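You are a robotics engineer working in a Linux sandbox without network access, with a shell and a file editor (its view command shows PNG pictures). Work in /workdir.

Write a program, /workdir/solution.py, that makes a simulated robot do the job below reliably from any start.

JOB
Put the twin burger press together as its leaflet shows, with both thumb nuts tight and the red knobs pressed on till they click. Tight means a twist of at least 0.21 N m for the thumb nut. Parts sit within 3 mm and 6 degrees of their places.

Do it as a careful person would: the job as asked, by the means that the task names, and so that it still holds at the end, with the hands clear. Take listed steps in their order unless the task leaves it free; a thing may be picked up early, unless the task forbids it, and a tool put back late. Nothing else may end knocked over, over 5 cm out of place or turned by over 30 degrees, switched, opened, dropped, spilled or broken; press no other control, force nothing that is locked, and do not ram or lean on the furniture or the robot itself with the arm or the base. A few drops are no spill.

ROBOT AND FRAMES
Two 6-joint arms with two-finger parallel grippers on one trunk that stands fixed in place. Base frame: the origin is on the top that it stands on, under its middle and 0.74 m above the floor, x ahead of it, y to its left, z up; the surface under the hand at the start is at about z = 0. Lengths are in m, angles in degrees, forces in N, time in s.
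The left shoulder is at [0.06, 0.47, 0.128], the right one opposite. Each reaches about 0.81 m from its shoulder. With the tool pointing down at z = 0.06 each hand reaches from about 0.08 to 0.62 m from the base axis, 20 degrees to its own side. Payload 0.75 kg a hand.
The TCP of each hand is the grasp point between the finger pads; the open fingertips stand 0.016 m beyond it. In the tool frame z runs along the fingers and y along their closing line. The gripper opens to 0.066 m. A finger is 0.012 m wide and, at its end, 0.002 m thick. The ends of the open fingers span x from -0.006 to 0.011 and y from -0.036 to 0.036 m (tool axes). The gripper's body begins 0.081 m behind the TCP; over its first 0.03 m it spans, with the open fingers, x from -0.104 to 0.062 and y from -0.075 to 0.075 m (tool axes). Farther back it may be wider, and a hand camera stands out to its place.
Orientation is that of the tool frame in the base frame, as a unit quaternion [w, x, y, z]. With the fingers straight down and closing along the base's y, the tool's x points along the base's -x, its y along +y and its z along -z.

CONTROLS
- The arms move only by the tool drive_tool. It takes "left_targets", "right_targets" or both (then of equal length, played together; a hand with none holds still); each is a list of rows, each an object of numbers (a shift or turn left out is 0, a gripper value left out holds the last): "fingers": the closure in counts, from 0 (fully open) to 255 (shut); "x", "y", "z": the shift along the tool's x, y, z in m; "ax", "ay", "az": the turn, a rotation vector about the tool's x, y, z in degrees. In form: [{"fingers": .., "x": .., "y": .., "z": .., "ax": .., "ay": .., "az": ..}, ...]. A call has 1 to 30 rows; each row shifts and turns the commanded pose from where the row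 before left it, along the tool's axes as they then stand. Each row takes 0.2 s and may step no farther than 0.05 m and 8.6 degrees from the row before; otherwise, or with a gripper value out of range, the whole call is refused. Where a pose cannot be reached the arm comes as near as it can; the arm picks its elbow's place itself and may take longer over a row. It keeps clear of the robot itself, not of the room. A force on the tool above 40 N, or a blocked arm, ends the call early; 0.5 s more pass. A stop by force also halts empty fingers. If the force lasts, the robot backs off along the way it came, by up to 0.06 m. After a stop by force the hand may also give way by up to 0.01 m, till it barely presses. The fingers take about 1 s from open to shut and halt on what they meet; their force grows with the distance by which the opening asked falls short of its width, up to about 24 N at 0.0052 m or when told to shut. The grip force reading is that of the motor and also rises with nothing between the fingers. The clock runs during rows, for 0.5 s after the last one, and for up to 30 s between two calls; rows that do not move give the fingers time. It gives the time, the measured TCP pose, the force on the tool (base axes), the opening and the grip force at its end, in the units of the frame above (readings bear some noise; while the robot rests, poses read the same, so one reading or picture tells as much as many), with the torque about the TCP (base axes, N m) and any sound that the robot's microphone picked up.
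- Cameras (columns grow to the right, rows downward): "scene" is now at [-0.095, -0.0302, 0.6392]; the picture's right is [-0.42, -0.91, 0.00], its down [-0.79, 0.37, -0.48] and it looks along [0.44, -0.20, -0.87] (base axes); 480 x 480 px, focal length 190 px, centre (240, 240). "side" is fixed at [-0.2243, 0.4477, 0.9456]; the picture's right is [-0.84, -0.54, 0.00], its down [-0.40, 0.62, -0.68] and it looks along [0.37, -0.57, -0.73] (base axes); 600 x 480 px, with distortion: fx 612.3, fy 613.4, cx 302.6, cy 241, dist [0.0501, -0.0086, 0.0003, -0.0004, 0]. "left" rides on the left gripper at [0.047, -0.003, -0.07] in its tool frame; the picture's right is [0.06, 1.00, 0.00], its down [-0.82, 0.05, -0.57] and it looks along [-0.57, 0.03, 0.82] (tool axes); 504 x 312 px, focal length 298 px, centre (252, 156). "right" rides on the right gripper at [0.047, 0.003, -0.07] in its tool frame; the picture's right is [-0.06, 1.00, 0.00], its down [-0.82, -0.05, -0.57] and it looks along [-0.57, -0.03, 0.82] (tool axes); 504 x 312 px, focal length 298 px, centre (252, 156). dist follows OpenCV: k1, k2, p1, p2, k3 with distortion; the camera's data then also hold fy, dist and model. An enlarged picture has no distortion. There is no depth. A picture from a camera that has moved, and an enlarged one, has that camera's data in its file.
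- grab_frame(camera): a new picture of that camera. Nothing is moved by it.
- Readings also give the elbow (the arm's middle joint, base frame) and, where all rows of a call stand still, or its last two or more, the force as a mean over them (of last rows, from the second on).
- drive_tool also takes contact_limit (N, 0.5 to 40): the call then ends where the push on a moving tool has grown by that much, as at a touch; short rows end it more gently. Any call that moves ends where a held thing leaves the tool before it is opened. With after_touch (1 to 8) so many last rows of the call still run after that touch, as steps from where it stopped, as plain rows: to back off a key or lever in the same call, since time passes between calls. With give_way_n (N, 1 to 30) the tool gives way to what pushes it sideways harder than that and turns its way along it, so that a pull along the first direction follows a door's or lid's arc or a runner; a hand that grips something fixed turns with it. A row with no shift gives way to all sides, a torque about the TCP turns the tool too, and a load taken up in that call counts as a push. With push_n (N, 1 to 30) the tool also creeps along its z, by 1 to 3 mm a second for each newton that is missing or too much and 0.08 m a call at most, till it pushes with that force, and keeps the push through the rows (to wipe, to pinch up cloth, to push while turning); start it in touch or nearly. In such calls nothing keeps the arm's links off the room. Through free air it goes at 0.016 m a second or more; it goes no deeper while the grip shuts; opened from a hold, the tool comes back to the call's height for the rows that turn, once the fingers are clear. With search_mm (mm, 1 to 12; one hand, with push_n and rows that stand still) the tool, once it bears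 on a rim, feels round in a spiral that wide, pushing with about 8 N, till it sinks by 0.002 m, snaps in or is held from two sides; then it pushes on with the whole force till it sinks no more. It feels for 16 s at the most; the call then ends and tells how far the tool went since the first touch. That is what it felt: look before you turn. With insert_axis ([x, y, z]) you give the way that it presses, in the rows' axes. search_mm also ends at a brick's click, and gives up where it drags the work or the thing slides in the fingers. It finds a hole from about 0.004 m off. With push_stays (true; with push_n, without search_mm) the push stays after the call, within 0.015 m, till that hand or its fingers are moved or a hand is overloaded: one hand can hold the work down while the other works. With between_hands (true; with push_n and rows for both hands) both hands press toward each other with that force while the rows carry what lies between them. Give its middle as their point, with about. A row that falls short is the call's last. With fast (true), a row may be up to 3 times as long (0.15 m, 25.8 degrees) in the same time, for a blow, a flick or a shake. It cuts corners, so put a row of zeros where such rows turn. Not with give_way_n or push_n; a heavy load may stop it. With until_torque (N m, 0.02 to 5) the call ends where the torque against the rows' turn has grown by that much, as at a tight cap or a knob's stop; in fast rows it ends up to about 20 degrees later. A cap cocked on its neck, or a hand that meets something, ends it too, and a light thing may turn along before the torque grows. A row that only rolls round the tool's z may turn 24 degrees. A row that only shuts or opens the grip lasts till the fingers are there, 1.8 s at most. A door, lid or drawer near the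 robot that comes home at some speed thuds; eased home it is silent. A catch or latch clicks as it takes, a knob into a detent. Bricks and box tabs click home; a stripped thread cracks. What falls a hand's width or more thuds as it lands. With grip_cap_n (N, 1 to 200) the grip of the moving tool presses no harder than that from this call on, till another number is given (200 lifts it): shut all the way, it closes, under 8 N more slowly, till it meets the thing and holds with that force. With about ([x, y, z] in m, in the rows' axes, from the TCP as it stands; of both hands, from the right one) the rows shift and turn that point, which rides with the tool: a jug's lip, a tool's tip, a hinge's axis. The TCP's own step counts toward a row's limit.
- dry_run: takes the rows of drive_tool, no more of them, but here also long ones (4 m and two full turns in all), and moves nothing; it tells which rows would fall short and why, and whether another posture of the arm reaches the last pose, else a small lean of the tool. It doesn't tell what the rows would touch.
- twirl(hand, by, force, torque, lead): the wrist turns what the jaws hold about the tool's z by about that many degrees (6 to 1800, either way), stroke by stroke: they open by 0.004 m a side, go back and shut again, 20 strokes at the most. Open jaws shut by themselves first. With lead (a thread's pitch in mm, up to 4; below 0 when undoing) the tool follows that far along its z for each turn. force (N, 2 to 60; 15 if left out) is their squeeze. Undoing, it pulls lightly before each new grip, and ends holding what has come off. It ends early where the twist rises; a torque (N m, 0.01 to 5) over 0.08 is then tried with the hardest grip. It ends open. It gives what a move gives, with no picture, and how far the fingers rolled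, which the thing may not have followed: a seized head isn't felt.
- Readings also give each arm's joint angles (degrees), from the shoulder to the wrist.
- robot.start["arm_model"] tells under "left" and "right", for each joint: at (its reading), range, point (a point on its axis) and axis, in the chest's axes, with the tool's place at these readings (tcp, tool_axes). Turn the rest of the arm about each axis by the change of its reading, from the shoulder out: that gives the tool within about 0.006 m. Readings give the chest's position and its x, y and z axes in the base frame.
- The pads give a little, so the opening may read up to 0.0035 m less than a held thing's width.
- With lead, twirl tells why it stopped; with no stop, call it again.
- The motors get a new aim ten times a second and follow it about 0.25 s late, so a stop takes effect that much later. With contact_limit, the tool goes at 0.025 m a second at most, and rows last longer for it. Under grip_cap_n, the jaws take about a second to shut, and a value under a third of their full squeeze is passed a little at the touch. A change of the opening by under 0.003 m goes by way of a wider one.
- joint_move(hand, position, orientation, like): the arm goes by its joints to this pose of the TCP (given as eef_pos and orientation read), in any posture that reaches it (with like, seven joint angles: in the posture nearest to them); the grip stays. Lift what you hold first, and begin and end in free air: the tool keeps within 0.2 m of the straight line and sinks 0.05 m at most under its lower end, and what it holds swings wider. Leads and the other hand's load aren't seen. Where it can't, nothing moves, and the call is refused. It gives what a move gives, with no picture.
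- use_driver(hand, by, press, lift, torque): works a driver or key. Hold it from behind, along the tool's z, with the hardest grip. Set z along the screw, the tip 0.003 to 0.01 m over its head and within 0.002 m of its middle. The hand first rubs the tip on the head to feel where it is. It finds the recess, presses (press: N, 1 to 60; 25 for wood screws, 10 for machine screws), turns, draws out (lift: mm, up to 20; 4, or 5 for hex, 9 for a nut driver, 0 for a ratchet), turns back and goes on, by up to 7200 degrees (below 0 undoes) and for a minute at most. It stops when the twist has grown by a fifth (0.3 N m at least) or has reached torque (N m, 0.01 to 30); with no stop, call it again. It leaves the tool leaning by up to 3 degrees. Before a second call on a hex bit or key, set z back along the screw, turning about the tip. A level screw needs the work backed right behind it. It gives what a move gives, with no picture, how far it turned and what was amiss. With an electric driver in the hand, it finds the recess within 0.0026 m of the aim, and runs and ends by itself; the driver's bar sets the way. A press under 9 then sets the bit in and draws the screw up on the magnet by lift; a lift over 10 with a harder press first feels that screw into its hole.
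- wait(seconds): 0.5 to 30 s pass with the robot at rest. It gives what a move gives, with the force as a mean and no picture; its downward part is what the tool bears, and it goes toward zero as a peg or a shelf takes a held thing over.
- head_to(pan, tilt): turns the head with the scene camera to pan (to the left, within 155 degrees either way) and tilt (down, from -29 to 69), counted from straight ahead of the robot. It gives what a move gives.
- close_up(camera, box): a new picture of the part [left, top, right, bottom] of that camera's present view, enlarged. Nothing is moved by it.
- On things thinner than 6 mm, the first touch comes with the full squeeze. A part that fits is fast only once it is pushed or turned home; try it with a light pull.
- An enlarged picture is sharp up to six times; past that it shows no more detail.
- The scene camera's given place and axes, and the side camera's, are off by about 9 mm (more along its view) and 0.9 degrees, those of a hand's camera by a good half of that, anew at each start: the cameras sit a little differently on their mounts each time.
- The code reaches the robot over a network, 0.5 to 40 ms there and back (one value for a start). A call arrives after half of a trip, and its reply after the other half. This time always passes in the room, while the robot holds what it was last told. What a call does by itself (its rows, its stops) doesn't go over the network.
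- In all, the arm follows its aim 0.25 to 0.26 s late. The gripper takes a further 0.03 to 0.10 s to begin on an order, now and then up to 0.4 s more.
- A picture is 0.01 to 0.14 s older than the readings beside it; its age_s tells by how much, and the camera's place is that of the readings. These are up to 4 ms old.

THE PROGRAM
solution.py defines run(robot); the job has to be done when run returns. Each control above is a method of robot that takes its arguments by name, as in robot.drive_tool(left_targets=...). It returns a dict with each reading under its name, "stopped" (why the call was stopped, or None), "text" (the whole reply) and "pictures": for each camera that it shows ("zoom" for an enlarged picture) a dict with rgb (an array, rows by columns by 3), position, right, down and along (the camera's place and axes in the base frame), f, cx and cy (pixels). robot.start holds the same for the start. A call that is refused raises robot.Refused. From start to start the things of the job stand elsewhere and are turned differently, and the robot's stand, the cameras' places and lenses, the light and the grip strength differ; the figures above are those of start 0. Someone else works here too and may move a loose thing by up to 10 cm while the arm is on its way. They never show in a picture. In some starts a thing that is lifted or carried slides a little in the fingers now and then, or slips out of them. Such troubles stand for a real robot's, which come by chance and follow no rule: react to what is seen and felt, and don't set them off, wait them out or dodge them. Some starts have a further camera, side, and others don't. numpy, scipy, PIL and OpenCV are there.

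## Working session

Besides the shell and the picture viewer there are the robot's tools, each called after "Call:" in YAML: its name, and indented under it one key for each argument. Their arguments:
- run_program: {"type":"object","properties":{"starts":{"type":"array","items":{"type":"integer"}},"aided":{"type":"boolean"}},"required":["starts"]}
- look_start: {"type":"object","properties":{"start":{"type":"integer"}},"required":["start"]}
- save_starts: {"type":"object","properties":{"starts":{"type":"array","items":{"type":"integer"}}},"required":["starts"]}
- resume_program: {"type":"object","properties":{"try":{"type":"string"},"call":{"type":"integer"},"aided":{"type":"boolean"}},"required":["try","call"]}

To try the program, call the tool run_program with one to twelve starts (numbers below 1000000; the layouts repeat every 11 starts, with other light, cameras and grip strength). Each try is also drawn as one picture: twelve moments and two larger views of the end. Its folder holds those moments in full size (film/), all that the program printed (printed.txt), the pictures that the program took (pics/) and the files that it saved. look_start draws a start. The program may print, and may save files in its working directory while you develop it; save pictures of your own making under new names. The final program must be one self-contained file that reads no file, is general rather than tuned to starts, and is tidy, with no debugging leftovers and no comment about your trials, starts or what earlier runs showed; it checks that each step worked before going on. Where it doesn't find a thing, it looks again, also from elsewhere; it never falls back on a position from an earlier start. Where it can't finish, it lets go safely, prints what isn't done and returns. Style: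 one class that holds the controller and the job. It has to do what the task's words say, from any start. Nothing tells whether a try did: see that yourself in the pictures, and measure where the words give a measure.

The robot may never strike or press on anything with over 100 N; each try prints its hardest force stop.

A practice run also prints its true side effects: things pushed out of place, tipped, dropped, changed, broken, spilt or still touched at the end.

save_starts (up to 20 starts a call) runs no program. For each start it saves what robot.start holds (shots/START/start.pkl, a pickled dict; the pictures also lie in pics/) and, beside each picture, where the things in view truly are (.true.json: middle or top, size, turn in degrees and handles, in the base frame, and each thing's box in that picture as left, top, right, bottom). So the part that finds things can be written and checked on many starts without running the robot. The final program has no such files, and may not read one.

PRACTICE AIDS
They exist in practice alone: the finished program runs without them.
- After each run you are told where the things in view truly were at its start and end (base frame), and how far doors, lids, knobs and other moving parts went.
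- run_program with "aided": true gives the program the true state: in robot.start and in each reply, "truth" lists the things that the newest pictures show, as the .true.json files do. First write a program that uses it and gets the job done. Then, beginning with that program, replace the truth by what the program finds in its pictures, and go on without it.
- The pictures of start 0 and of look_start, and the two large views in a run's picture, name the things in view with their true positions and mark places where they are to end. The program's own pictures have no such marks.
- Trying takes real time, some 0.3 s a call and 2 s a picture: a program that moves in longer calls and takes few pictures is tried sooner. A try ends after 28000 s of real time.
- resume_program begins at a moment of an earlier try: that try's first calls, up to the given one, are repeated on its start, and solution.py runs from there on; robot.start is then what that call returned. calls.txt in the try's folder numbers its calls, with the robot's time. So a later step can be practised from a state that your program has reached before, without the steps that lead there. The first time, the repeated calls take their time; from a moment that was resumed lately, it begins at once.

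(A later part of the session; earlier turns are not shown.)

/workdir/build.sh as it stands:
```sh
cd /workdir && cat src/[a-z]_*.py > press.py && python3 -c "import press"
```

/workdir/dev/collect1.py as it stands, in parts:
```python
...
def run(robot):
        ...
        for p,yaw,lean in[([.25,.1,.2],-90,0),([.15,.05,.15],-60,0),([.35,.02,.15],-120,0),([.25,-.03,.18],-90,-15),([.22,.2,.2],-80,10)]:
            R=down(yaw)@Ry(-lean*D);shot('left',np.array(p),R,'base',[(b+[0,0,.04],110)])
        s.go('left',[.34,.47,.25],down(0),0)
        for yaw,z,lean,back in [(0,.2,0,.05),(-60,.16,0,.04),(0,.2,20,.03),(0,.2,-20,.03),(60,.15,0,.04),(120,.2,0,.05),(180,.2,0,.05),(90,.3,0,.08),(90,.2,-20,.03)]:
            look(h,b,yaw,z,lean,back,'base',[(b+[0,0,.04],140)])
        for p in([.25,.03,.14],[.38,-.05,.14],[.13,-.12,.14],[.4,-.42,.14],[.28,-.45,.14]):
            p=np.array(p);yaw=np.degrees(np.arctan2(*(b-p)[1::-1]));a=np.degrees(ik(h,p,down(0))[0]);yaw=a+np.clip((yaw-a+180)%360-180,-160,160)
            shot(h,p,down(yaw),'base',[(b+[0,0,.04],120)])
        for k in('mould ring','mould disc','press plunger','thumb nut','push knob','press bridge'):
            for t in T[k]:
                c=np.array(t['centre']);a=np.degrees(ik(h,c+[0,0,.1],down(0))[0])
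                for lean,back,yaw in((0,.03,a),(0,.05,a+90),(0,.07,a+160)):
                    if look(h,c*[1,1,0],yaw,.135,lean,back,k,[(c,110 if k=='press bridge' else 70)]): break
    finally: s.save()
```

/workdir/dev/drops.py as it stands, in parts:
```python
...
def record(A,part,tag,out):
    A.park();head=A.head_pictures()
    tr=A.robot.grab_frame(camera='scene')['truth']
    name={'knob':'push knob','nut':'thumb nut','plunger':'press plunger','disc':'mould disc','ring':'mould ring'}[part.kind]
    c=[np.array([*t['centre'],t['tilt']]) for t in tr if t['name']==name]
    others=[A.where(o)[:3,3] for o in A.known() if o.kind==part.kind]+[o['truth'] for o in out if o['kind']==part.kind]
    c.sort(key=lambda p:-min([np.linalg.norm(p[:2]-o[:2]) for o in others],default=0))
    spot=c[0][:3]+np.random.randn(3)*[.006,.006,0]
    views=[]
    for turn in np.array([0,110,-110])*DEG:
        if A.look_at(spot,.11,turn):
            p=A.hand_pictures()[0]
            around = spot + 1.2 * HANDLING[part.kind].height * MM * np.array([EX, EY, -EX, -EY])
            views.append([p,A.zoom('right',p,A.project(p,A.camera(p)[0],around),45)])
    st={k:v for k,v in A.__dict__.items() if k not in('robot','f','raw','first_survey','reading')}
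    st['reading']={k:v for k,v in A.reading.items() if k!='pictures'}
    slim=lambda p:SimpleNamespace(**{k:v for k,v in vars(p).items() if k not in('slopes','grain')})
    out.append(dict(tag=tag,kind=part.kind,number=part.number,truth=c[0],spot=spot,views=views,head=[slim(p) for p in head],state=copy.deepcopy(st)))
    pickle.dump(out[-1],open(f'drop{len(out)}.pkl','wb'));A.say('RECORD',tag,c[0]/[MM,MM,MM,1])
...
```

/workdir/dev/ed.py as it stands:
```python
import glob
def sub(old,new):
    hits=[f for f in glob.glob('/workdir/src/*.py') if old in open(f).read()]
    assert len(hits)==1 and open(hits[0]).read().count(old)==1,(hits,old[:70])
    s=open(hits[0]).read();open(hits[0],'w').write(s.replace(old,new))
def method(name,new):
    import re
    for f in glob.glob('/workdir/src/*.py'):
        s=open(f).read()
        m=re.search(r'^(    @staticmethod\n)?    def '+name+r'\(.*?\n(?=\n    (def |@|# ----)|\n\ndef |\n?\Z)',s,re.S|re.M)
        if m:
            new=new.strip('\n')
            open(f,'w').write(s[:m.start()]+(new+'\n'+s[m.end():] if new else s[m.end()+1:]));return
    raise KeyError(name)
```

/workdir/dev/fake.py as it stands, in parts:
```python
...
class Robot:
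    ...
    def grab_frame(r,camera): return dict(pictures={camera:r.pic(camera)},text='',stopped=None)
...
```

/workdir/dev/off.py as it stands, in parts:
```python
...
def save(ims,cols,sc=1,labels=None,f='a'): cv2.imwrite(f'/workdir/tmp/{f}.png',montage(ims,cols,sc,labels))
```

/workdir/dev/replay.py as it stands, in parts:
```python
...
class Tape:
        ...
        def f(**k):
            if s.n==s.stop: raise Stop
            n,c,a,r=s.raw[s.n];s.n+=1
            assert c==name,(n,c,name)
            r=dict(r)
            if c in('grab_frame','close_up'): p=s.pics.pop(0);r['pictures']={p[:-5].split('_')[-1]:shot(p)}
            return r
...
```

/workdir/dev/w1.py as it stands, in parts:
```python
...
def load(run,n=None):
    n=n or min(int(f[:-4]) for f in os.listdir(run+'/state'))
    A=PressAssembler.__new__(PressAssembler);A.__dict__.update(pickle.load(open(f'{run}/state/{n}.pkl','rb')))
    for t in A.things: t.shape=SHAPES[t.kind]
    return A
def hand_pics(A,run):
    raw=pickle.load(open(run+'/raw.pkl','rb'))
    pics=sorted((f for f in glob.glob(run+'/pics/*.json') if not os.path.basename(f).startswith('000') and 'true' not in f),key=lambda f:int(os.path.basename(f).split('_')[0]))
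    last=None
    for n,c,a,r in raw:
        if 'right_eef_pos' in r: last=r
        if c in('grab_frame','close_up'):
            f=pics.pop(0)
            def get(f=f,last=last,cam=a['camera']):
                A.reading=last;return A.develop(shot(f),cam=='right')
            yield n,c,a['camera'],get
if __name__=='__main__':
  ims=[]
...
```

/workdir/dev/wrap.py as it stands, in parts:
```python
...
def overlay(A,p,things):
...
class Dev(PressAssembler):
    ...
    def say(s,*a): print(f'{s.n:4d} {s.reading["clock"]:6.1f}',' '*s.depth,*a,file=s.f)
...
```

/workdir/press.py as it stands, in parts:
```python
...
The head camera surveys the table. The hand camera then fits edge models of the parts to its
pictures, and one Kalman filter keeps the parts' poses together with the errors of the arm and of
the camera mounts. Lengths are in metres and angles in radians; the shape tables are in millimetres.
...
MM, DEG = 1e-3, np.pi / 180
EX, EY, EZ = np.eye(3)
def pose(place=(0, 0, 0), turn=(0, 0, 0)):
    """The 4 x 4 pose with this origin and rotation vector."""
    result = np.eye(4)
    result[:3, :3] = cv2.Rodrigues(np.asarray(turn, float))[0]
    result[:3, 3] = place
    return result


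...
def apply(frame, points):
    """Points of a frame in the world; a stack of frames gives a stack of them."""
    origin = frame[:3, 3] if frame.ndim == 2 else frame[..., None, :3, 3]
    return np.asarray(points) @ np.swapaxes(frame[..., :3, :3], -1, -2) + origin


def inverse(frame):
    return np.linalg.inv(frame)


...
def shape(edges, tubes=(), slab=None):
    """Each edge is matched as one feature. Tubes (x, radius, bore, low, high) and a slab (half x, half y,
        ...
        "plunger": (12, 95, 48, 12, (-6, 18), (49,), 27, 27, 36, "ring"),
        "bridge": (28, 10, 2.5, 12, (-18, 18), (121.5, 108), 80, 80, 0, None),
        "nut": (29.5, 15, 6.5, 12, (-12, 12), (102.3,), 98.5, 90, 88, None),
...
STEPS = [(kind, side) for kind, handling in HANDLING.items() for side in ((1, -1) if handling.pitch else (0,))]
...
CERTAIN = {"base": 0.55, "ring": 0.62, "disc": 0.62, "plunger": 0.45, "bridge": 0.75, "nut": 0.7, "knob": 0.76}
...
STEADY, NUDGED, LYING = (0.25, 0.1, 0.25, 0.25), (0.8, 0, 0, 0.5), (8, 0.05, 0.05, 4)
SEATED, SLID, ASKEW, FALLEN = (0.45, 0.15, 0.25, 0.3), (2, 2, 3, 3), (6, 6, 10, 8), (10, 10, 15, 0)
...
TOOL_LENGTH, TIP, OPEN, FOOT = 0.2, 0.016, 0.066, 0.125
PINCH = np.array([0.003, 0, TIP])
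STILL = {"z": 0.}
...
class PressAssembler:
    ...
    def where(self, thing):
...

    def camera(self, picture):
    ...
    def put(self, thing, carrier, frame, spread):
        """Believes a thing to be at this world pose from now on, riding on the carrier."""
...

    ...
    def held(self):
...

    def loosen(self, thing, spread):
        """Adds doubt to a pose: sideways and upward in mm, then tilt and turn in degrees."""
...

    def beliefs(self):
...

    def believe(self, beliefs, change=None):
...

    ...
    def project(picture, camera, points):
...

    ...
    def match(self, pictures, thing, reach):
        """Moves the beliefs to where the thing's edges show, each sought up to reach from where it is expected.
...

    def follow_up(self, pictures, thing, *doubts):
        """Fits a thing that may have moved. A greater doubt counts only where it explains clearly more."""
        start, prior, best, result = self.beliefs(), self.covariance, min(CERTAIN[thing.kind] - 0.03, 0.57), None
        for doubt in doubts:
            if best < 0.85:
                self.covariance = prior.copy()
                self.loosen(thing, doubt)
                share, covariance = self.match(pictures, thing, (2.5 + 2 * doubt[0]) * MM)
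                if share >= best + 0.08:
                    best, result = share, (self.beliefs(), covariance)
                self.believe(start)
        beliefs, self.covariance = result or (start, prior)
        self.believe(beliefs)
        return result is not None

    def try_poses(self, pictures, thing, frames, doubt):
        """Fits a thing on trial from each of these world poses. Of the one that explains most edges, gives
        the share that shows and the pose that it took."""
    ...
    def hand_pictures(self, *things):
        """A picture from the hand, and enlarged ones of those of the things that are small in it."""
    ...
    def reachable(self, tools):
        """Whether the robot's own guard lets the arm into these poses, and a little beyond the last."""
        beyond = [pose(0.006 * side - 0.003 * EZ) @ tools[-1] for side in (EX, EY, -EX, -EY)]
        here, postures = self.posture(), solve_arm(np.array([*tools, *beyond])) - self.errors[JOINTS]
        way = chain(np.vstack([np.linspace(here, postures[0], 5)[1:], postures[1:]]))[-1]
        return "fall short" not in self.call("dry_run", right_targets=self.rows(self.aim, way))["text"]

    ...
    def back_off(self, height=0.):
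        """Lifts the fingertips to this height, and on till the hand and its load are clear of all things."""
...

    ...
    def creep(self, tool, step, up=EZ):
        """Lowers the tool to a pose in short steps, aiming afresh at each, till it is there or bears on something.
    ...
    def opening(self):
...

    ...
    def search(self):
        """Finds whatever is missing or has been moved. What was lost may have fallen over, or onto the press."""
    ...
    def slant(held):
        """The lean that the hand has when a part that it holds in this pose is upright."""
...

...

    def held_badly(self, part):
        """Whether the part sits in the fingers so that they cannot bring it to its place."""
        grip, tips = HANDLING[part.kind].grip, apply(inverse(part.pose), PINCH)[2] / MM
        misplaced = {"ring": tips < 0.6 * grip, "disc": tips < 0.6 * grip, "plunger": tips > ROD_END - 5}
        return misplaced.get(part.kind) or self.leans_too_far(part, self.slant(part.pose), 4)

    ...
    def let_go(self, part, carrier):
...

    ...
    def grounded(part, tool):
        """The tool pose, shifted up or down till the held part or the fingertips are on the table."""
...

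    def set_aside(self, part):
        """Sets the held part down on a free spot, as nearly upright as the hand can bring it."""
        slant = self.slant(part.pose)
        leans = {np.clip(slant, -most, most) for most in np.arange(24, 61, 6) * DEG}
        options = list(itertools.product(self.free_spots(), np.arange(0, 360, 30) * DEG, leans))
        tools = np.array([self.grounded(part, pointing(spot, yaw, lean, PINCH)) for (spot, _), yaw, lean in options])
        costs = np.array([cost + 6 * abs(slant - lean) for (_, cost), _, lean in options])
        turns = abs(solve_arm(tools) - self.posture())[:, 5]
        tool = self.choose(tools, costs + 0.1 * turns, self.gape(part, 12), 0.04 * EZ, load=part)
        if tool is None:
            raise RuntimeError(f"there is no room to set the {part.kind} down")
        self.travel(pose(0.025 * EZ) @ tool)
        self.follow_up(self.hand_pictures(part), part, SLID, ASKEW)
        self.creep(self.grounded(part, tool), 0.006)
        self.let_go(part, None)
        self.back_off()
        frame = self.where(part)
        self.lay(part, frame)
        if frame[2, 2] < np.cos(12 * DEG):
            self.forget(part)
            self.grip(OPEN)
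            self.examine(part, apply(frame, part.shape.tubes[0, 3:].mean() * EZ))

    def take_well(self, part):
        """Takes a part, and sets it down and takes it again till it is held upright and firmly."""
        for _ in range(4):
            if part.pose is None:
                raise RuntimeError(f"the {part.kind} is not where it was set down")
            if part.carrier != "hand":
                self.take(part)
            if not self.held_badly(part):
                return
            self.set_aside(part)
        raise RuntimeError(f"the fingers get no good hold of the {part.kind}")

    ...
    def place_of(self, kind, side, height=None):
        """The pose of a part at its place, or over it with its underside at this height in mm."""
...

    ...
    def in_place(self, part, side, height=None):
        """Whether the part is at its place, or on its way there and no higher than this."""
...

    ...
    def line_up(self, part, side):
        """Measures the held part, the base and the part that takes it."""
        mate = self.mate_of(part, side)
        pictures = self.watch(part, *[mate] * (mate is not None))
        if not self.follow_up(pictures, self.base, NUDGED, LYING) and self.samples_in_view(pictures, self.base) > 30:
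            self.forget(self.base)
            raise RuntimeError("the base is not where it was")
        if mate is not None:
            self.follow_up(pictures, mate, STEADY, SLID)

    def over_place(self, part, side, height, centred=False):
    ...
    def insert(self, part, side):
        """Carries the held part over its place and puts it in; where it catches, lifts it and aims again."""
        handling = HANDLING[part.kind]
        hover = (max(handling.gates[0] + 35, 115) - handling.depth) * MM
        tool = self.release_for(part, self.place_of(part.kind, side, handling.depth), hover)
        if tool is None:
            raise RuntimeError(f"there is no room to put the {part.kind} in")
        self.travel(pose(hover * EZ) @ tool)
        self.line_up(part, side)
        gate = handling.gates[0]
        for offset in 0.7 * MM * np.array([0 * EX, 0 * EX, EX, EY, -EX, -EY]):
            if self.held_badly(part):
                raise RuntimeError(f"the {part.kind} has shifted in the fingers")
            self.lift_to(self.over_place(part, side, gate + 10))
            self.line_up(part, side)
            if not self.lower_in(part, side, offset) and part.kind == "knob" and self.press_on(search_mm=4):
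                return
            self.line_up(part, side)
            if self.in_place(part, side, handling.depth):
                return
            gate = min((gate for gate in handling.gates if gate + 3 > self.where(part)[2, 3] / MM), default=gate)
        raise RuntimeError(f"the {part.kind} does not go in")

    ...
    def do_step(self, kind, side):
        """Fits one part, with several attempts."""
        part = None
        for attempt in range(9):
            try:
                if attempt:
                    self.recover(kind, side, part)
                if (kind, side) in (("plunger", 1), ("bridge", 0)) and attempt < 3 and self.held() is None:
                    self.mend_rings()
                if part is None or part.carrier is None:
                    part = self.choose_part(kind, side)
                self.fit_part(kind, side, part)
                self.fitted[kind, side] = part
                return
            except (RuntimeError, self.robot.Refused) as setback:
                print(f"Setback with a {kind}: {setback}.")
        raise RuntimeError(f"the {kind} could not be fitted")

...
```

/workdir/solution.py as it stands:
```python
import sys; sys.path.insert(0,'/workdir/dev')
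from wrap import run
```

```bash
cd /workdir/dev; cat > c4.py <<'EOF'
from w1 import *
import re
def collect():
    out=[]
    for run in sorted(glob.glob('/workdir/runs/031_*')):
        L=[(int(l.split()[0]),l) for l in open(run+'/log.txt') if re.search(r'fit#\d+ plunger ok .* in hand \[.* 6[2-4]\.\d?\s*\] [0-2] ',l)]
        if not L: continue
        st=sorted(int(f[:-4]) for f in os.listdir(run+'/state'))
        for n,l in L[0:2]:
            A=load(run,max(s for s in st if s<n));G=[x for x in hand_pics(A,run) if n-3<x[0]<=n and x[2]=='right']
            k=max(i for i,x in enumerate(G) if x[1]=='grab_frame');P=[x[3]() for x in G[k:]]
            part=[p for p in A.parts if p.kind=='plunger' and p.carrier is None][0]
            xyz=np.array(re.search(r'in hand \[(.*?)\]',l)[1].split(),float)*MM
            for t in A.parts:
                if t is not part: t.pose=None
            A.fitted={};A.base.pose=None
            A.put(part,'hand',A.where('hand')@pose(xyz,np.pi*EY),SLID);A.first_survey=A.room=A.clutter=None;A.reading={k:v for k,v in A.reading.items() if k!='pictures'}
            out.append((A,part.number,P))
    return out
if __name__=='__main__':
    C=collect();pickle.dump(C,open('/workdir/tmp/held.pkl','wb'));ims=[]
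    for A,k,P in C:
        part=A.things[k];sh=A.match(P,part,6*MM)[0];print(f'{sh:.2f} {len(P)}',end=' | ')
        if len(ims)<6 and sh<.84:
            px=A.project(P[0],A.camera(P[0])[0],apply(A.where(part),[0,0,.087])).astype(int)
            ims.append(overlay(A,P[0],[part],4)[4*px[1]-200:4*px[1]+160,4*px[0]-140:4*px[0]+140])
    save(ims,6,.8)
EOF
python3 c4.py
```

```text
0.84 1 | 0.75 2 | 0.85 1 | 0.87 2 | 0.85 1 | 0.81 1 | 0.84 1 | 0.92 2 | 0.83 1 | 0.80 2 | 0.85 1 | 0.86 2 | 0.84 1 | 0.80 2 | 0.86 1 | 0.87 2 | 0.81 1 | 0.75 2 | 0.84 1 | 0.81 2 | 
```

View /workdir/tmp/a.png

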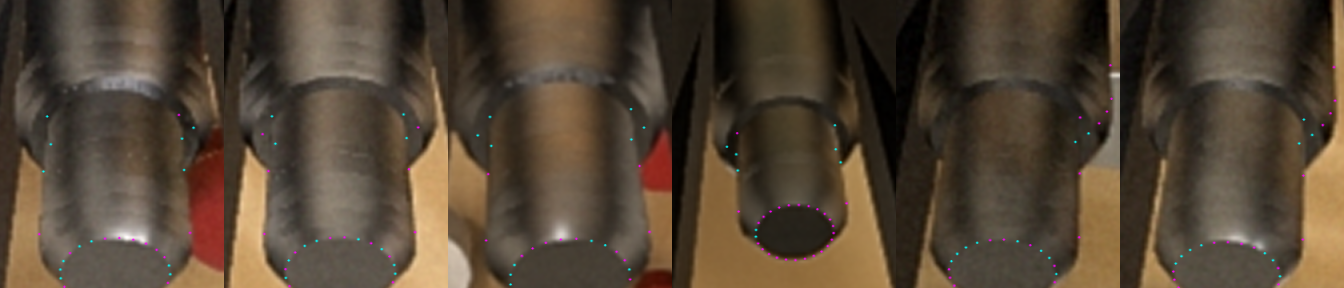

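```bash
cd /workdir/dev; cat > c5.py <<'EOF'
from w1 import *
C=pickle.load(open('/workdir/tmp/held.pkl','rb'))
T=[(0, 25.8, 0, 1, 16), (0, 6, 0, 16, 80), (0, 3.8, 0, 80, 93)]
head=np.vstack([rim(26.3, 16), rim(26.3, 0.1, 0, -1, 2)])
V={'old':[rod(6, 22, 78), rim(6.05, 80.9, 0, 1), rod(4, 83, 92), rim(2.8, 94.6)]}
for r,z in (4.9,81),(5.1,81),(4.7,81),(4.9,80.5):
    V[f'{r} {z}']=[rod(6, 22, 78), rim(r,z), rod(4, 83, 92), rim(2.8, 94.6)]
V['notop']=[rod(6, 22, 78), rim(4.9,81), rod(4, 85, 92), rim(2.8, 94.6,0,1)]
for name,e in V.items():
    res=[]
    for A,k,P in C:
        part=A.things[k];part.shape=shape([head,np.vstack(e)],T);b=A.beliefs()
        sh=A.match(P,part,6*MM)[0];z=part.pose[2,3]
        c=A.covariance;A.covariance=0*c;part.pose=pose(4*MM*EZ)@part.pose;A.loosen(part,STEADY);s2=A.match(P,part,3*MM)[0];A.covariance=c
        A.believe(b);res.append([sh,z/MM,s2])
    res=np.array(res);print(name,np.percentile(res[:,0],[0,25,50,100]),'z',res[:,1].mean().round(2),'slid4',np.percentile(res[:,2],[50,100]))
EOF
python3 c5.py
```

```text
old [0.75 0.81 0.84 0.92] z 63.61 slid4 [0.57 0.64]
4.9 81 [0.69 0.74 0.77 0.83] z 63.6 slid4 [0.53 0.6 ]
5.1 81 [0.68 0.75 0.77 0.84] z 63.61 slid4 [0.54 0.61]
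4.7 81 [0.67 0.74 0.76 0.84] z 63.6 slid4 [0.54 0.59]
4.9 80.5 [0.69 0.75 0.78 0.83] z 63.61 slid4 [0.53 0.58]
notop [0.71 0.76 0.78 0.85] z 63.56 slid4 [0.55 0.63]
```

```bash
cd /workdir; cat > tmp/e1.py <<'EOF'
import sys; sys.path.insert(0,'dev')
from ed import *
method('follow_up','''
    def follow_up(self, pictures, thing, *doubts):
        """Fits a thing that may have moved. A greater doubt counts only where it explains clearly more."""
        enough = 0.6 if thing.carrier == "hand" else min(CERTAIN[thing.kind] + 0.05, 0.65)
        start, prior, result = self.beliefs(), self.covariance, None
        for doubt in doubts:
            if enough < 0.93:
                self.covariance = prior.copy()
                self.loosen(thing, doubt)
                share, covariance = self.match(pictures, thing, (2.5 + 2 * doubt[0]) * MM)
                if share >= enough:
                    enough, result = share + 0.08, (self.beliefs(), covariance)
                self.believe(start)
        beliefs, self.covariance = result or (start, prior)
        self.believe(beliefs)
        return result is not None
''')
method('watch','''
    def track(self, pictures, part):
        """Measures how the hand holds a part, even if it has slid or swung; tells whether it could."""
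        if self.follow_up(pictures, part, STEADY, SLID) or self.follow_up(pictures, part, ASKEW):
            return True
        pivot = self.where("hand") @ pose(PINCH)
        frames = [pose(-drop * EZ) @ pivot @ pose(turn=swing * DEG * EY) @ inverse(pivot) @ self.where(part)
                  for drop in (0, 0.01, 0.02, 0.03, 0.04) for swing in range(-60, 61, 20)]
        share, frame = self.try_poses(pictures, part, frames, ASKEW)
        if share > 0.65:
            self.put(part, "hand", frame, SLID)
        return share > 0.65 and self.follow_up(pictures, part, STEADY)

    def watch(self, part, *others):
        """Makes sure of the held part; gives pictures that show the others too."""
        pictures = self.hand_pictures(part, *others)
        if self.opening() < 3 * MM:
            raise RuntimeError(f"the {part.kind} has slipped out")
        if not self.track(pictures, part):
            raise RuntimeError(f"the {part.kind} has shifted in the fingers")
        return pictures
''')
sub('''        self.follow_up(self.hand_pictures(part), part, SLID, ASKEW)
        self.creep(self.grounded(part, tool), 0.006)
        self.let_go(part, None)
        self.back_off()
        frame = self.where(part)
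''','''        self.track(self.hand_pictures(part), part)
        self.creep(self.grounded(part, tool), 0.006)
        frame = self.grounded(part, self.where("hand")) @ part.pose
        self.let_go(part, None)
        self.back_off()
''')
sub('''            self.back_off()
            if self.base.pose is not None:
                self.set_aside(self.held())''','''            self.back_off()
            self.track(self.hand_pictures(self.held()), self.held())
            self.back_off()
            self.set_aside(self.held())''') if 0 else None
sub('''        if mate is not None:
            self.follow_up(pictures, mate, STEADY, SLID)
''','''        if mate is not None and not self.follow_up(pictures, mate, STEADY, SLID) and not self.in_place(mate, side):
            self.put(mate, self.base, self.place_of(mate.kind, side), SEATED)
''')
sub('''                if (kind, side) in (("plunger", 1), ("bridge", 0)) and attempt < 3 and self.held() is None:
''','''                needs_rings = (kind, side) in (("plunger", 1), ("bridge", 0)) or (attempt and kind in ("disc", "plunger"))
                if needs_rings and attempt < 4 and self.held() is None:
''')
EOF
python3 tmp/e1.py; sh build.sh; (W=150 dev/L 031_start65 150 167; W=150 dev/L 031_start64 352 425) | grep -v -E "choose|back_off|let_go" | cut -c1-140 | sed -E 's/ [0-9]+\.[0-9] / /' | head -60
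```

```text
 150 fit#44 disc ok 0.94 at [62.2 -260.2 0.] d [-0.4 -0.1 0.] tilt [0. -0.] 
 160 fit#45 disc ok 1.00 at [62. -257.5 30.3] d [0.1 -0.1 -0.1] tilt [-0.4 -0.5] in hand [1.8 -0.1 20.1] 7 
 160 >> insert disc 1
 166 fit#46 disc ok 0.99 at [257.6 -145.1 115.3] d [0.1 -0.1 0.1] tilt [0.3 -0.] in hand [1.7 0. 20.1] 7 
 166 fit#48 ring ok 0.89 at [258.9 -147.8 17.] d [0. -0.1 0.] tilt [0.2 -0.4] on base [35.1 0.1 16.9] 
 166 !! insert the disc has shifted in the fingers
 166 >> recover disc 1 disc
 352 fit#106 bridge ok 0.99 at [87.4 -165.4 27.2] d [-0.3 0.1 -0.3] tilt [0.3 -0.1] in hand [2.1 0.1 17.6] 0 
 352 >> insert bridge 0
 355 fit#107 bridge ok 0.99 at [324.1 -269.6 158.8] d [0. -0.2 0.2] tilt [0.1 -0.5] in hand [2.3 0. 17.4] 0 
 357 fit#109 bridge ok 0.99 at [328.7 -272.6 133.1] d [0. -0.2 0.1] tilt [0. -0.3] in hand [2.5 0.1 17.3] 1 
 357 >> lower_in bridge 0
 371 fit#111 bridge ok 0.65 0.97 at [329.5 -271.8 109.3] d [-0.1 -0.4 0.3] tilt [-0.1 2.8] in hand [2.9 0.2 17.] 2 
 373 fit#113 bridge ok 0.99 at [329.9 -272.5 114.1] d [-0. -0.3 0.1] tilt [0.7 0.8] in hand [3.2 0.2 16.9] 3 
 373 >> lower_in bridge 0
 379 fit#115 bridge ok 0.34 0.98 at [330.1 -271.3 108.9] d [0. -0.3 0.1] tilt [-0.6 4.4] in hand [3.5 0.2 16.7] 8 
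 382 fit#117 bridge ok 1.00 at [328.9 -272.7 117.3] d [0. -0.1 0.] tilt [0.2 0.7] in hand [3.5 0.2 16.7] 9 
 382 >> lower_in bridge 0
 387 fit#119 bridge ok 0.99 at [330.3 -270.8 112.] d [0. 0. -0.] tilt [-0.2 -0.] in hand [3.5 0.1 16.7] 9 
 390 fit#121 bridge ok 0.99 at [329.8 -271.2 130.8] d [-0. 0.1 0.] tilt [0.4 0.] in hand [3.4 0.1 16.8] 9 
 390 >> lower_in bridge 0
 407 fit#123 bridge ok 0.63 1.00 at [329.9 -270.5 110.7] d [-0. -0.1 -0.1] tilt [-0.3 2.2] in hand [3.5 0.2 16.8] 11 
 409 fit#125 bridge ok 1.00 at [328.6 -271.5 114.5] d [0. -0.2 -0.] tilt [0.3 0.8] in hand [3.7 0.1 16.8] 12 
 409 >> lower_in bridge 0
 416 fit#127 bridge ok 1.00 at [329.7 -270.5 102.] d [-0. -0.1 0.] tilt [-0.3 0.] in hand [3.8 0.2 16.8] 12 
 418 fit#129 bridge ok 1.00 at [328.8 -271.1 113.4] d [0. 0.1 0.] tilt [0.3 0.4] in hand [3.7 0.1 16.7] 12 
 418 >> lower_in bridge 0
 425 fit#131 bridge ok 1.00 at [330.3 -269.2 102.9] d [-0. -0.1 0.] tilt [-0.5 -0.1] in hand [3.8 0.2 16.7] 13 
 425 !! insert the bridge does not go in
 425 >> recover bridge 0 bridge
```

```bash
cd /workdir; cat > tmp/e1.py <<'EOF'
import sys; sys.path.insert(0,'dev')
from ed import *
sub('(121.5, 108), 80','(121.5, 108, 102), 80')
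sub('def held_badly(self, part):','def held_badly(self, part, slack):')
sub('self.slant(part.pose), 4)','self.slant(part.pose), slack)')
sub('if not self.held_badly(part):','if not self.held_badly(part, 4):')
sub('if self.held_badly(part):','if self.held_badly(part, 6):')
EOF
python3 tmp/e1.py; sh build.sh; for f in runs/0{07,14,26,27,31}_*/log.txt; do grep -h -E "CALL.*held thing left|!! .*slipped" $f | sed -E 's/ +/ /g; s/CALL drive_tool \{\}//; s/; the commanded pose is now the measured one//; s/\(right hand\): the held thing left the tool//' | while read l; do n=$(echo $l | cut -d' ' -f1); echo "$(echo $f | cut -c6-16) $(awk -v n=$n '$1<=n && / >> (do_step|take|insert|lower_in|set_aside)/ {x=$4" "$5} END{print x}' $f) $l" | cut -c1-150; done; done
```

```text
014_start22 lower_in nut 585 724.3  stopped in row 6  tool [ 246.4 -119.9 113.8] open 0.0
014_start24 insert plunger 278 335.5  stopped in row 5  tool [ 192.5 -378.2 124.3] open 0.0
014_start24 insert plunger 317 374.9  stopped in row 5  tool [ 187.1 -388.7 135.3] open 0.0
014_start24 lower_in plunger 448 515.5 !! insert the plunger has slipped
014_start26 take plunger 260 321.1  stopped in row 7  tool [ 113.4 -287.5 110.3] open 0.0
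014_start26 take plunger 261 321.9  stopped in row 1  tool [ 113.4 -287.5 110.3] open 0.0
014_start26 lower_in knob 1161 1342.9  heard: thud | stopped in row 22  tool [ 336.2 -374.4 252.7] open 0.0
014_start27 insert plunger 341 402.0  stopped in row 4  tool [ 168.5 -342.3 124.5] open 0.0
014_start27 insert plunger 380 440.8  stopped in row 5  tool [ 169.7 -340.9 125.2] open 0.0
026_start36 insert ring 109 132.9  stopped in row 9  tool [ 195.1 -264.1 116.2] open 0.0
026_start36 insert disc 230 275.2  stopped in row 8  tool [ 243. -288.2 97.7] open 0.0
026_start40 take ring 117 151.4  stopped in row 7  tool [ 64.1 -189.3 60.2] open 0.0
026_start43 take plunger 543 447.6 !! take the plunger has slipped
026_start43 take plunger 546 452.5  stopped in row 1  tool [ 320.8 -438.4 162.4] open 0.0
026_start43 insert plunger 580 485.8  stopped in row 11  tool [ 330.6 -410.7 211.7] open 0.0
027_start53 insert disc 220 265.1  stopped in row 23  tool [ 327.4 -311.5 141.8] open 0.0
027_start53 take plunger 255 305.6 !! take the plunger has slipped
027_start53 insert plunger 264 319.2 !! insert the plunger has slipped
027_start53 insert plunger 267 325.7  stopped in row 11  tool [ 350.6 -325. 241.7] open 0.0
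027_start54 take plunger 351 411.5 !! take the plunger has slipped
027_start54 take plunger 352 412.3  stopped in row 1  tool [ 318.3 -419.9 111.6] open 0.0
031_start66 insert ring 71 90.3  stopped in row 9  tool [ 257.6 -172. 97.6] open 0.0
```

```bash
cd /workdir; cat > dev/stress.py <<'EOF'
"""Practice only: lets the held part fall at random moments."""
import sys; sys.path[:0]=['/workdir','/workdir/dev']
import wrap as W, numpy as np
from press import *
NAME={'knob':'push knob','nut':'thumb nut','plunger':'press plunger','disc':'mould disc','ring':'mould ring','bridge':'press bridge'}
class Stress(W.Dev):
    P=.4;left=None;step=None
    def do_step(s,kind,side):
        rng=np.random.default_rng([int(abs(s.errors[0])*1e7),STEPS.index((kind,side))])
        s.left=int(rng.integers(4,75)) if rng.random()<s.P else None;s.step=kind
        return super().do_step(kind,side)
    def call(s,control,**k):
        rows=k.get('right_targets')
        if control=='drive_tool' and s.left is not None and s.held() is not None and s.held().kind==s.step and len(k)==1 and not any('fingers' in r for r in rows):
            if s.left>=len(rows): s.left-=len(rows)
            else:
                i=min(s.left,24);s.left=None;part=s.held()
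                wide=int(255*(1-min(OPEN,s.opening()+.009)/OPEN))
                r=super().call(control,right_targets=rows[:i]+[dict(rows[i],fingers=wide)]+(rows[i+1:]+[STILL]*3)[:3])
                r=dict(super().call(control,right_targets=[STILL,STILL,{'fingers':255},STILL]),stopped='INJECTED drop')
                tr=[f"{np.round(np.array(t['centre'])/MM).astype(int)} t{t['tilt']:.0f}" for t in s.robot.grab_frame(camera='scene')['truth'] if t['name']==NAME[part.kind]]
                s.say('DROP',part.kind,'from',s.where(part)[:3,3]/MM,'open',s.opening(),'truth',*tr)
                return r
        return super().call(control,**k)
def run(robot): W.run(robot,cls=Stress)
EOF
printf "import sys; sys.path.insert(0,'/workdir/dev')\nfrom stress import run\n" > solution.py
```

```text
(no output)
```

Call:
run_program:
  starts: [62,1,2,3,4,5]
  aided: true

```text
start 62: the program ran to its end; ended at 627 s after 508 calls; force stops 5, the hardest at 42 N; side effects: none; picture: runs/037_start62/film.png
truly, at the start (base frame, m): press base middle [0.306, -0.248, 0.051], turned -95.0 degrees; press bridge middle [0.203, -0.233, 0.005], turned -88.0 degrees; mould ring middle [0.071, -0.191, 0.016], turned 72.0 degrees; mould disc middle [0.234, -0.063, 0.005], turned 45.0 degrees; press plunger middle [0.517, -0.5, 0.047], turned 49.0 degrees; mould ring middle [0.415, -0.185, 0.016], turned -125.0 degrees; mould disc middle [0.358, 0.071, 0.005], turned 88.0 degrees; press plunger middle [0.421, -0.475, 0.047], turned 48.0 degrees; thumb nut middle [0.219, -0.429, 0.008], turned 157.0 degrees; push knob middle [0.415, -0.279, 0.013], turned 158.0 degrees; thumb nut middle [0.43, -0.342, 0.008], turned -112.0 degrees; push knob middle [0.248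, -0.572, 0.013], turned -147.0 degrees; mustard jar middle [0.34, 0.515, 0.053], turned -93.0 degrees; pump stand middle [0.333, 0.36, 0.02], turned -90.0 degrees; pump barrel middle [0.419, 0.215, 0.067], turned 90.0 degrees; pump barrel middle [0.371, 0.215, 0.067], turned 90.0 degrees
truly, at the end (base frame, m): press base middle [0.306, -0.248, 0.051], turned -95.0 degrees; press bridge middle [0.203, -0.233, 0.005], turned -88.0 degrees; mould ring middle [0.298, -0.285, 0.04], turned 10.0 degrees; mould disc middle [0.309, -0.212, 0.022], turned -65.0 degrees; press plunger middle [0.297, -0.284, 0.074], turned 96.0 degrees; mould ring middle [0.31, -0.212, 0.033], turned 57.0 degrees; mould disc middle [0.299, -0.287, 0.022], turned 106.0 degrees; press plunger middle [0.311, -0.212, 0.074], turned -145.0 degrees; thumb nut middle [0.219, -0.429, 0.008], turned 157.0 degrees; push knob middle [0.415, -0.279, 0.013], turned 158.0 degrees; thumb nut middle [0.43, -0.342, 0.008], turned -112.0 degrees; push knob middle [0.248, -0.572, 0.013], turned -147.0 degrees; mustard jar middle [0.34, 0.515, 0.053], turned -93.0 degrees; pump stand middle [0.333, 0.36, 0.02], turned -90.0 degrees; pump barrel middle [0.419, 0.215, 0.067], turned 90.0 degrees; pump barrel middle [0.371, 0.215, 0.067], turned 90.0 degrees
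Setback with a ring: the arm stopped: INJECTED drop.
Setback with a plunger: the arm stopped: INJECTED drop.
Setback with a plunger: the arm stopped: INJECTED drop.
Setback with a plunger: the arm stopped: stopped in row 10 (right hand): the held thing left the tool; the commanded pose is now the measured one.
Setback with a plunger: the arm stopped: stopped in row 18 (right hand): the arm was blocked (hand on something outside); the commanded pose is now the measured one.
Setback with a plunger: the arm stopped: stopped in row 18 (right hand): the force on the tool passed its limit at 40 N (the readings are from after the stop); the commanded pose is now the measured one.
Setback with a plunger: the arm stopped: stopped in row 17 (right hand): the force on the tool passed its limit at 40 N (the readings are from after the stop); the commanded pose is now the measured one.
Setback with a plunger: the arm stopped: stopped in row 18 (right hand): the force on the tool passed its limit at 42 N (the readings are from after the stop); the commanded pose is now the measured one.
Setback with a plunger: the arm stopped: stopped in row 18 (right hand): the force on the tool passed its limit at 41 N (the readings are from after the stop); the commanded pose is now the measured one.
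Setback with a plunger: the arm stopped: stopped in row 18 (right hand): the arm was blocked (hand on something outside); the commanded pose is now the measured one.
Setback with a plunger: the arm stopped: stopped in row 18 (right hand): the force on the tool passed its limit at 40 N (the readings are from after the stop); the commanded pose is now the measured one.
Giving up: the plunger could not be fitted.
Not fitted: plunger, bridge, nut, nut, knob, knob.

start 1: the program ran to its end; ended at 1504 s after 1150 calls; force stops 0; side effects: none; picture: runs/037_start1/film.png
truly, at the start (base frame, m): press base middle [0.26, -0.176, 0.051], turned -92.0 degrees; press bridge middle [0.058, -0.16, 0.005], turned 148.0 degrees; mould ring middle [0.278, 0.097, 0.016], turned 138.0 degrees; mould disc middle [0.385, 0.095, 0.005], turned -8.0 degrees; press plunger middle [0.173, -0.36, 0.047], turned 40.0 degrees; mould ring middle [0.397, -0.037, 0.016], turned 97.0 degrees; mould disc middle [0.191, 0.076, 0.005], turned -98.0 degrees; press plunger middle [0.231, -0.479, 0.047], turned -174.0 degrees; thumb nut middle [0.047, -0.338, 0.008], turned -101.0 degrees; push knob middle [0.301, -0.332, 0.013], turned -109.0 degrees; thumb nut middle [0.347, -0.194, 0.008], turned 27.0 degrees; push knob middle [0.352, -0.465, 0.013], turned 35.0 degrees; pump spout middle [0.259, 0.178, 0.011], turned -90.0 degrees; burger press leaflet middle [0.566, -0.174, 0.133], turned -93.0 degrees; pump spout middle [0.369, 0.178, 0.011], turned -90.0 degrees; pump barrel middle [0.321, 0.265, 0.067], turned 90.0 degrees
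truly, at the end (base frame, m): press base middle [0.259, -0.176, 0.051], turned -92.0 degrees; press bridge middle [0.26, -0.176, 0.085], turned 88.0 degrees; mould ring middle [0.259, -0.212, 0.033], turned 127.0 degrees; mould disc middle [0.259, -0.212, 0.022], turned 1.0 degrees; press plunger middle [0.262, -0.14, 0.074], turned 175.0 degrees; mould ring middle [0.261, -0.14, 0.033], turned -7.0 degrees; mould disc middle [0.261, -0.139, 0.022], turned 143.0 degrees; press plunger middle [0.259, -0.212, 0.074], turned -85.0 degrees; thumb nut middle [0.257, -0.264, 0.097], turned -145.0 degrees; push knob middle [0.262, -0.14, 0.125], turned 41.0 degrees; thumb nut middle [0.262, -0.088, 0.097], turned 83.0 degrees; push knob middle [0.259, -0.212, 0.125], turned 121.0 degrees; pump stand middle [0.283, 0.41, 0.02], turned -90.0 degrees; pump barrel middle [0.321, 0.265, 0.067], turned 90.0 degrees; pump barrel middle [0.369, 0.265, 0.067], turned 90.0 degrees; pump plunger middle [0.273, 0.265, 0.061], turned 90.0 degrees
Setback with a ring: the arm stopped: INJECTED drop.
Setback with a ring: the arm stopped: INJECTED drop.
Setback with a plunger: the arm stopped: INJECTED drop.
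Setback with a plunger: the arm stopped: INJECTED drop.
Setback with a nut: the arm stopped: INJECTED drop.
Setback with a knob: the arm stopped: INJECTED drop.
Setback with a knob: the arm stopped: INJECTED drop.
The press is put together.

start 2: the program ran to its end; ended at 1322 s after 1077 calls; force stops 0; side effects: none; picture: runs/037_start2/film.png
truly, at the start (base frame, m): press base middle [0.34, -0.202, 0.051], turned 96.0 degrees; press bridge middle [0.037, -0.3, 0.005], turned 86.0 degrees; mould ring middle [0.149, -0.043, 0.016], turned -151.0 degrees; mould disc middle [0.224, -0.186, 0.005], turned -105.0 degrees; press plunger middle [0.16, -0.573, 0.047], turned -58.0 degrees; mould ring middle [0.22, 0.054, 0.016], turned -176.0 degrees; mould disc middle [0.394, 0.007, 0.005], turned -170.0 degrees; press plunger middle [0.165, -0.402, 0.047], turned 108.0 degrees; thumb nut middle [0.486, -0.439, 0.008], turned -6.0 degrees; push knob middle [0.2, -0.334, 0.013], turned -147.0 degrees; thumb nut middle [0.39, -0.478, 0.008], turned -165.0 degrees; push knob middle [0.326, -0.507, 0.013], turned 119.0 degrees; pump stand middle [0.333, 0.36, 0.02], turned -90.0 degrees; pump barrel middle [0.419, 0.215, 0.067], turned 90.0 degrees; pump barrel middle [0.371, 0.215, 0.067], turned 90.0 degrees; drip pan middle [0.216, 0.36, 0.008], turned -92.0 degrees
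truly, at the end (base frame, m): press base middle [0.339, -0.203, 0.051], turned 96.0 degrees; press bridge middle [0.34, -0.203, 0.085], turned 96.0 degrees; mould ring middle [0.335, -0.166, 0.033], turned 86.0 degrees; mould disc middle [0.335, -0.167, 0.022], turned 79.0 degrees; press plunger middle [0.344, -0.238, 0.074], turned -51.0 degrees; mould ring middle [0.343, -0.238, 0.033], turned 173.0 degrees; mould disc middle [0.344, -0.239, 0.022], turned -165.0 degrees; press plunger middle [0.336, -0.167, 0.074], turned -5.0 degrees; thumb nut middle [0.33, -0.115, 0.097], turned -103.0 degrees; push knob middle [0.336, -0.167, 0.126], turned 105.0 degrees; thumb nut middle [0.349, -0.29, 0.097], turned -111.0 degrees; push knob middle [0.344, -0.238, 0.125], turned -154.0 degrees; pump stand middle [0.333, 0.36, 0.02], turned -90.0 degrees; pump barrel middle [0.419, 0.215, 0.067], turned 90.0 degrees; pump barrel middle [0.371, 0.215, 0.067], turned 90.0 degrees; drip pan middle [0.216, 0.36, 0.008], turned -92.0 degrees
Setback with a plunger: the plunger has shifted in the fingers.
Setback with a plunger: the arm stopped: INJECTED drop.
Setback with a bridge: the bridge is not where it was.
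Setback with a bridge: no bridge is to be seen.
Setback with a nut: the arm stopped: INJECTED drop.
Setback with a nut: the arm stopped: INJECTED drop.
Setback with a knob: the arm stopped: INJECTED drop.
The press is put together.

start 3: the program ran to its end; ended at 1076 s after 863 calls; force stops 0; side effects: none; picture: runs/037_start3/film.png
truly, at the start (base frame, m): press base middle [0.239, -0.25, 0.051], turned -85.0 degrees; press bridge middle [0.316, 0.026, 0.005], turned -33.0 degrees; mould ring middle [0.359, -0.244, 0.016], turned -102.0 degrees; mould disc middle [0.095, 0.016, 0.005], turned 113.0 degrees; press plunger middle [0.268, -0.455, 0.047], turned 170.0 degrees; mould ring middle [0.082, -0.3, 0.016], turned 158.0 degrees; mould disc middle [0.087, -0.132, 0.005], turned 146.0 degrees; press plunger middle [0.375, -0.145, 0.047], turned 161.0 degrees; thumb nut middle [0.184, -0.514, 0.008], turned 81.0 degrees; push knob middle [0.335, -0.368, 0.013], turned -174.0 degrees; thumb nut middle [0.304, -0.531, 0.008], turned 118.0 degrees; push knob middle [0.37, -0.449, 0.013], turned 3.0 degrees; mustard jar middle [0.29, 0.565, 0.053], turned -93.0 degrees; pump stand middle [0.283, 0.41, 0.02], turned -90.0 degrees; sauce pump leaflet middle [0.599, 0.41, 0.133], turned -90.0 degrees; pump barrel middle [0.369, 0.265, 0.067], turned 90.0 degrees
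truly, at the end (base frame, m): press base middle [0.237, -0.251, 0.051], turned -85.0 degrees; press bridge middle [0.238, -0.251, 0.085], turned -85.0 degrees; mould ring middle [0.235, -0.214, 0.033], turned 174.0 degrees; mould disc middle [0.24, -0.286, 0.022], turned 108.0 degrees; press plunger middle [0.241, -0.287, 0.074], turned -145.0 degrees; mould ring middle [0.241, -0.287, 0.033], turned 144.0 degrees; mould disc middle [0.235, -0.215, 0.022], turned -112.0 degrees; press plunger middle [0.236, -0.214, 0.074], turned 47.0 degrees; thumb nut middle [0.23, -0.163, 0.097], turned 55.0 degrees; push knob middle [0.236, -0.214, 0.125], turned 102.0 degrees; thumb nut middle [0.245, -0.338, 0.097], turned 85.0 degrees; push knob middle [0.241, -0.287, 0.125], turned 39.0 degrees; pump stand middle [0.283, 0.41, 0.02], turned -90.0 degrees; sauce pump leaflet middle [0.599, 0.41, 0.133], turned -90.0 degrees; pump barrel middle [0.369, 0.265, 0.067], turned 90.0 degrees; pump barrel middle [0.321, 0.265, 0.067], turned 90.0 degrees
Setback with a disc: the arm stopped: INJECTED drop.
Setback with a plunger: the arm stopped: INJECTED drop.
The press is put together.

start 4: the program ran to its end; ended at 1320 s after 1084 calls; force stops 0; side effects: none; picture: runs/037_start4/film.png
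truly, at the start (base frame, m): press base middle [0.192, -0.173, 0.051], turned -16.0 degrees; press bridge middle [0.398, -0.017, 0.005], turned -87.0 degrees; mould ring middle [0.357, -0.303, 0.016], turned 26.0 degrees; mould disc middle [0.32, 0.099, 0.005], turned 172.0 degrees; press plunger middle [0.212, -0.021, 0.047], turned -147.0 degrees; mould ring middle [0.328, 0.001, 0.016], turned -100.0 degrees; mould disc middle [0.22, 0.095, 0.005], turned 48.0 degrees; press plunger middle [0.108, -0.301, 0.047], turned -123.0 degrees; thumb nut middle [0.005, -0.355, 0.008], turned -100.0 degrees; push knob middle [0.495, -0.429, 0.013], turned -101.0 degrees; thumb nut middle [0.323, -0.485, 0.008], turned -38.0 degrees; push knob middle [0.198, -0.426, 0.013], turned -134.0 degrees; pump spout middle [0.309, 0.178, 0.011], turned -90.0 degrees; valve ball middle [0.217, 0.217, 0.019], turned 90.0 degrees; pump plunger middle [0.275, 0.265, 0.061], turned 90.0 degrees; pump plunger middle [0.323, 0.265, 0.061], turned 90.0 degrees
truly, at the end (base frame, m): press base middle [0.191, -0.175, 0.051], turned -16.0 degrees; press bridge middle [0.19, -0.175, 0.085], turned 164.0 degrees; mould ring middle [0.226, -0.185, 0.033], turned 119.0 degrees; mould disc middle [0.226, -0.185, 0.022], turned -127.0 degrees; press plunger middle [0.156, -0.165, 0.074], turned 148.0 degrees; mould ring middle [0.156, -0.165, 0.033], turned -137.0 degrees; mould disc middle [0.156, -0.166, 0.022], turned 23.0 degrees; press plunger middle [0.226, -0.185, 0.074], turned -28.0 degrees; thumb nut middle [0.107, -0.151, 0.097], turned 83.0 degrees; push knob middle [0.226, -0.185, 0.125], turned 121.0 degrees; thumb nut middle [0.276, -0.199, 0.097], turned 94.0 degrees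; push knob middle [0.156, -0.165, 0.125], turned -146.0 degrees; pump stand middle [0.332, 0.41, 0.02], turned -90.0 degrees; drip pan middle [0.216, 0.41, 0.008], turned -92.0 degrees; pump barrel middle [0.371, 0.265, 0.067], turned 90.0 degrees; pump plunger middle [0.323, 0.265, 0.061], turned 90.0 degrees
Setback with a disc: the arm stopped: INJECTED drop.
Setback with a plunger: the plunger is not where it was.
Setback with a bridge: the arm stopped: INJECTED drop.
Setback with a nut: the arm stopped: INJECTED drop.
Setback with a knob: the arm stopped: INJECTED drop.
The press is put together.

start 5: the program ran to its end; ended at 1301 s after 976 calls; force stops 0; side effects: none; picture: runs/037_start5/film.png
truly, at the start (base frame, m): press base middle [0.223, -0.216, 0.051], turned -5.0 degrees; press bridge middle [0.408, -0.284, 0.005], turned -75.0 degrees; mould ring middle [0.074, -0.094, 0.016], turned 93.0 degrees; mould disc middle [0.195, 0.071, 0.005], turned 80.0 degrees; press plunger middle [0.148, -0.379, 0.047], turned -83.0 degrees; mould ring middle [0.24, -0.064, 0.016], turned -153.0 degrees; mould disc middle [0.396, -0.114, 0.005], turned 85.0 degrees; press plunger middle [0.387, -0.47, 0.047], turned 87.0 degrees; thumb nut middle [0.234, -0.309, 0.008], turned 92.0 degrees; push knob middle [0.195, -0.507, 0.013], turned -141.0 degrees; thumb nut middle [0.255, -0.419, 0.008], turned 137.0 degrees; push knob middle [0.405, -0.585, 0.013], turned -40.0 degrees; mustard jar middle [0.34, 0.515, 0.053], turned -93.0 degrees; pump stand middle [0.333, 0.36, 0.02], turned -90.0 degrees; ketchup jar middle [0.24, 0.515, 0.053], turned -86.0 degrees; pump barrel middle [0.419, 0.215, 0.067], turned 90.0 degrees
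truly, at the end (base frame, m): press base middle [0.223, -0.217, 0.051], turned -6.0 degrees; press bridge middle [0.222, -0.216, 0.085], turned 174.0 degrees; mould ring middle [0.259, -0.22, 0.033], turned -146.0 degrees; mould disc middle [0.258, -0.22, 0.022], turned 166.0 degrees; press plunger middle [0.186, -0.212, 0.074], turned -130.0 degrees; mould ring middle [0.186, -0.213, 0.033], turned 170.0 degrees; mould disc middle [0.186, -0.213, 0.022], turned 80.0 degrees; press plunger middle [0.258, -0.219, 0.074], turned -122.0 degrees; thumb nut middle [0.135, -0.208, 0.097], turned 118.0 degrees; push knob middle [0.186, -0.212, 0.125], turned -133.0 degrees; thumb nut middle [0.31, -0.226, 0.097], turned -100.0 degrees; push knob middle [0.258, -0.219, 0.125], turned -147.0 degrees; mustard jar middle [0.34, 0.515, 0.053], turned -93.0 degrees; pump stand middle [0.333, 0.36, 0.02], turned -90.0 degrees; ketchup jar middle [0.24, 0.515, 0.053], turned -86.0 degrees; pump barrel middle [0.419, 0.215, 0.067], turned 90.0 degrees
Setback with a ring: the arm stopped: INJECTED drop.
Setback with a knob: the arm stopped: INJECTED drop.
Setback with a knob: the arm stopped: INJECTED drop.
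The press is put together.
```

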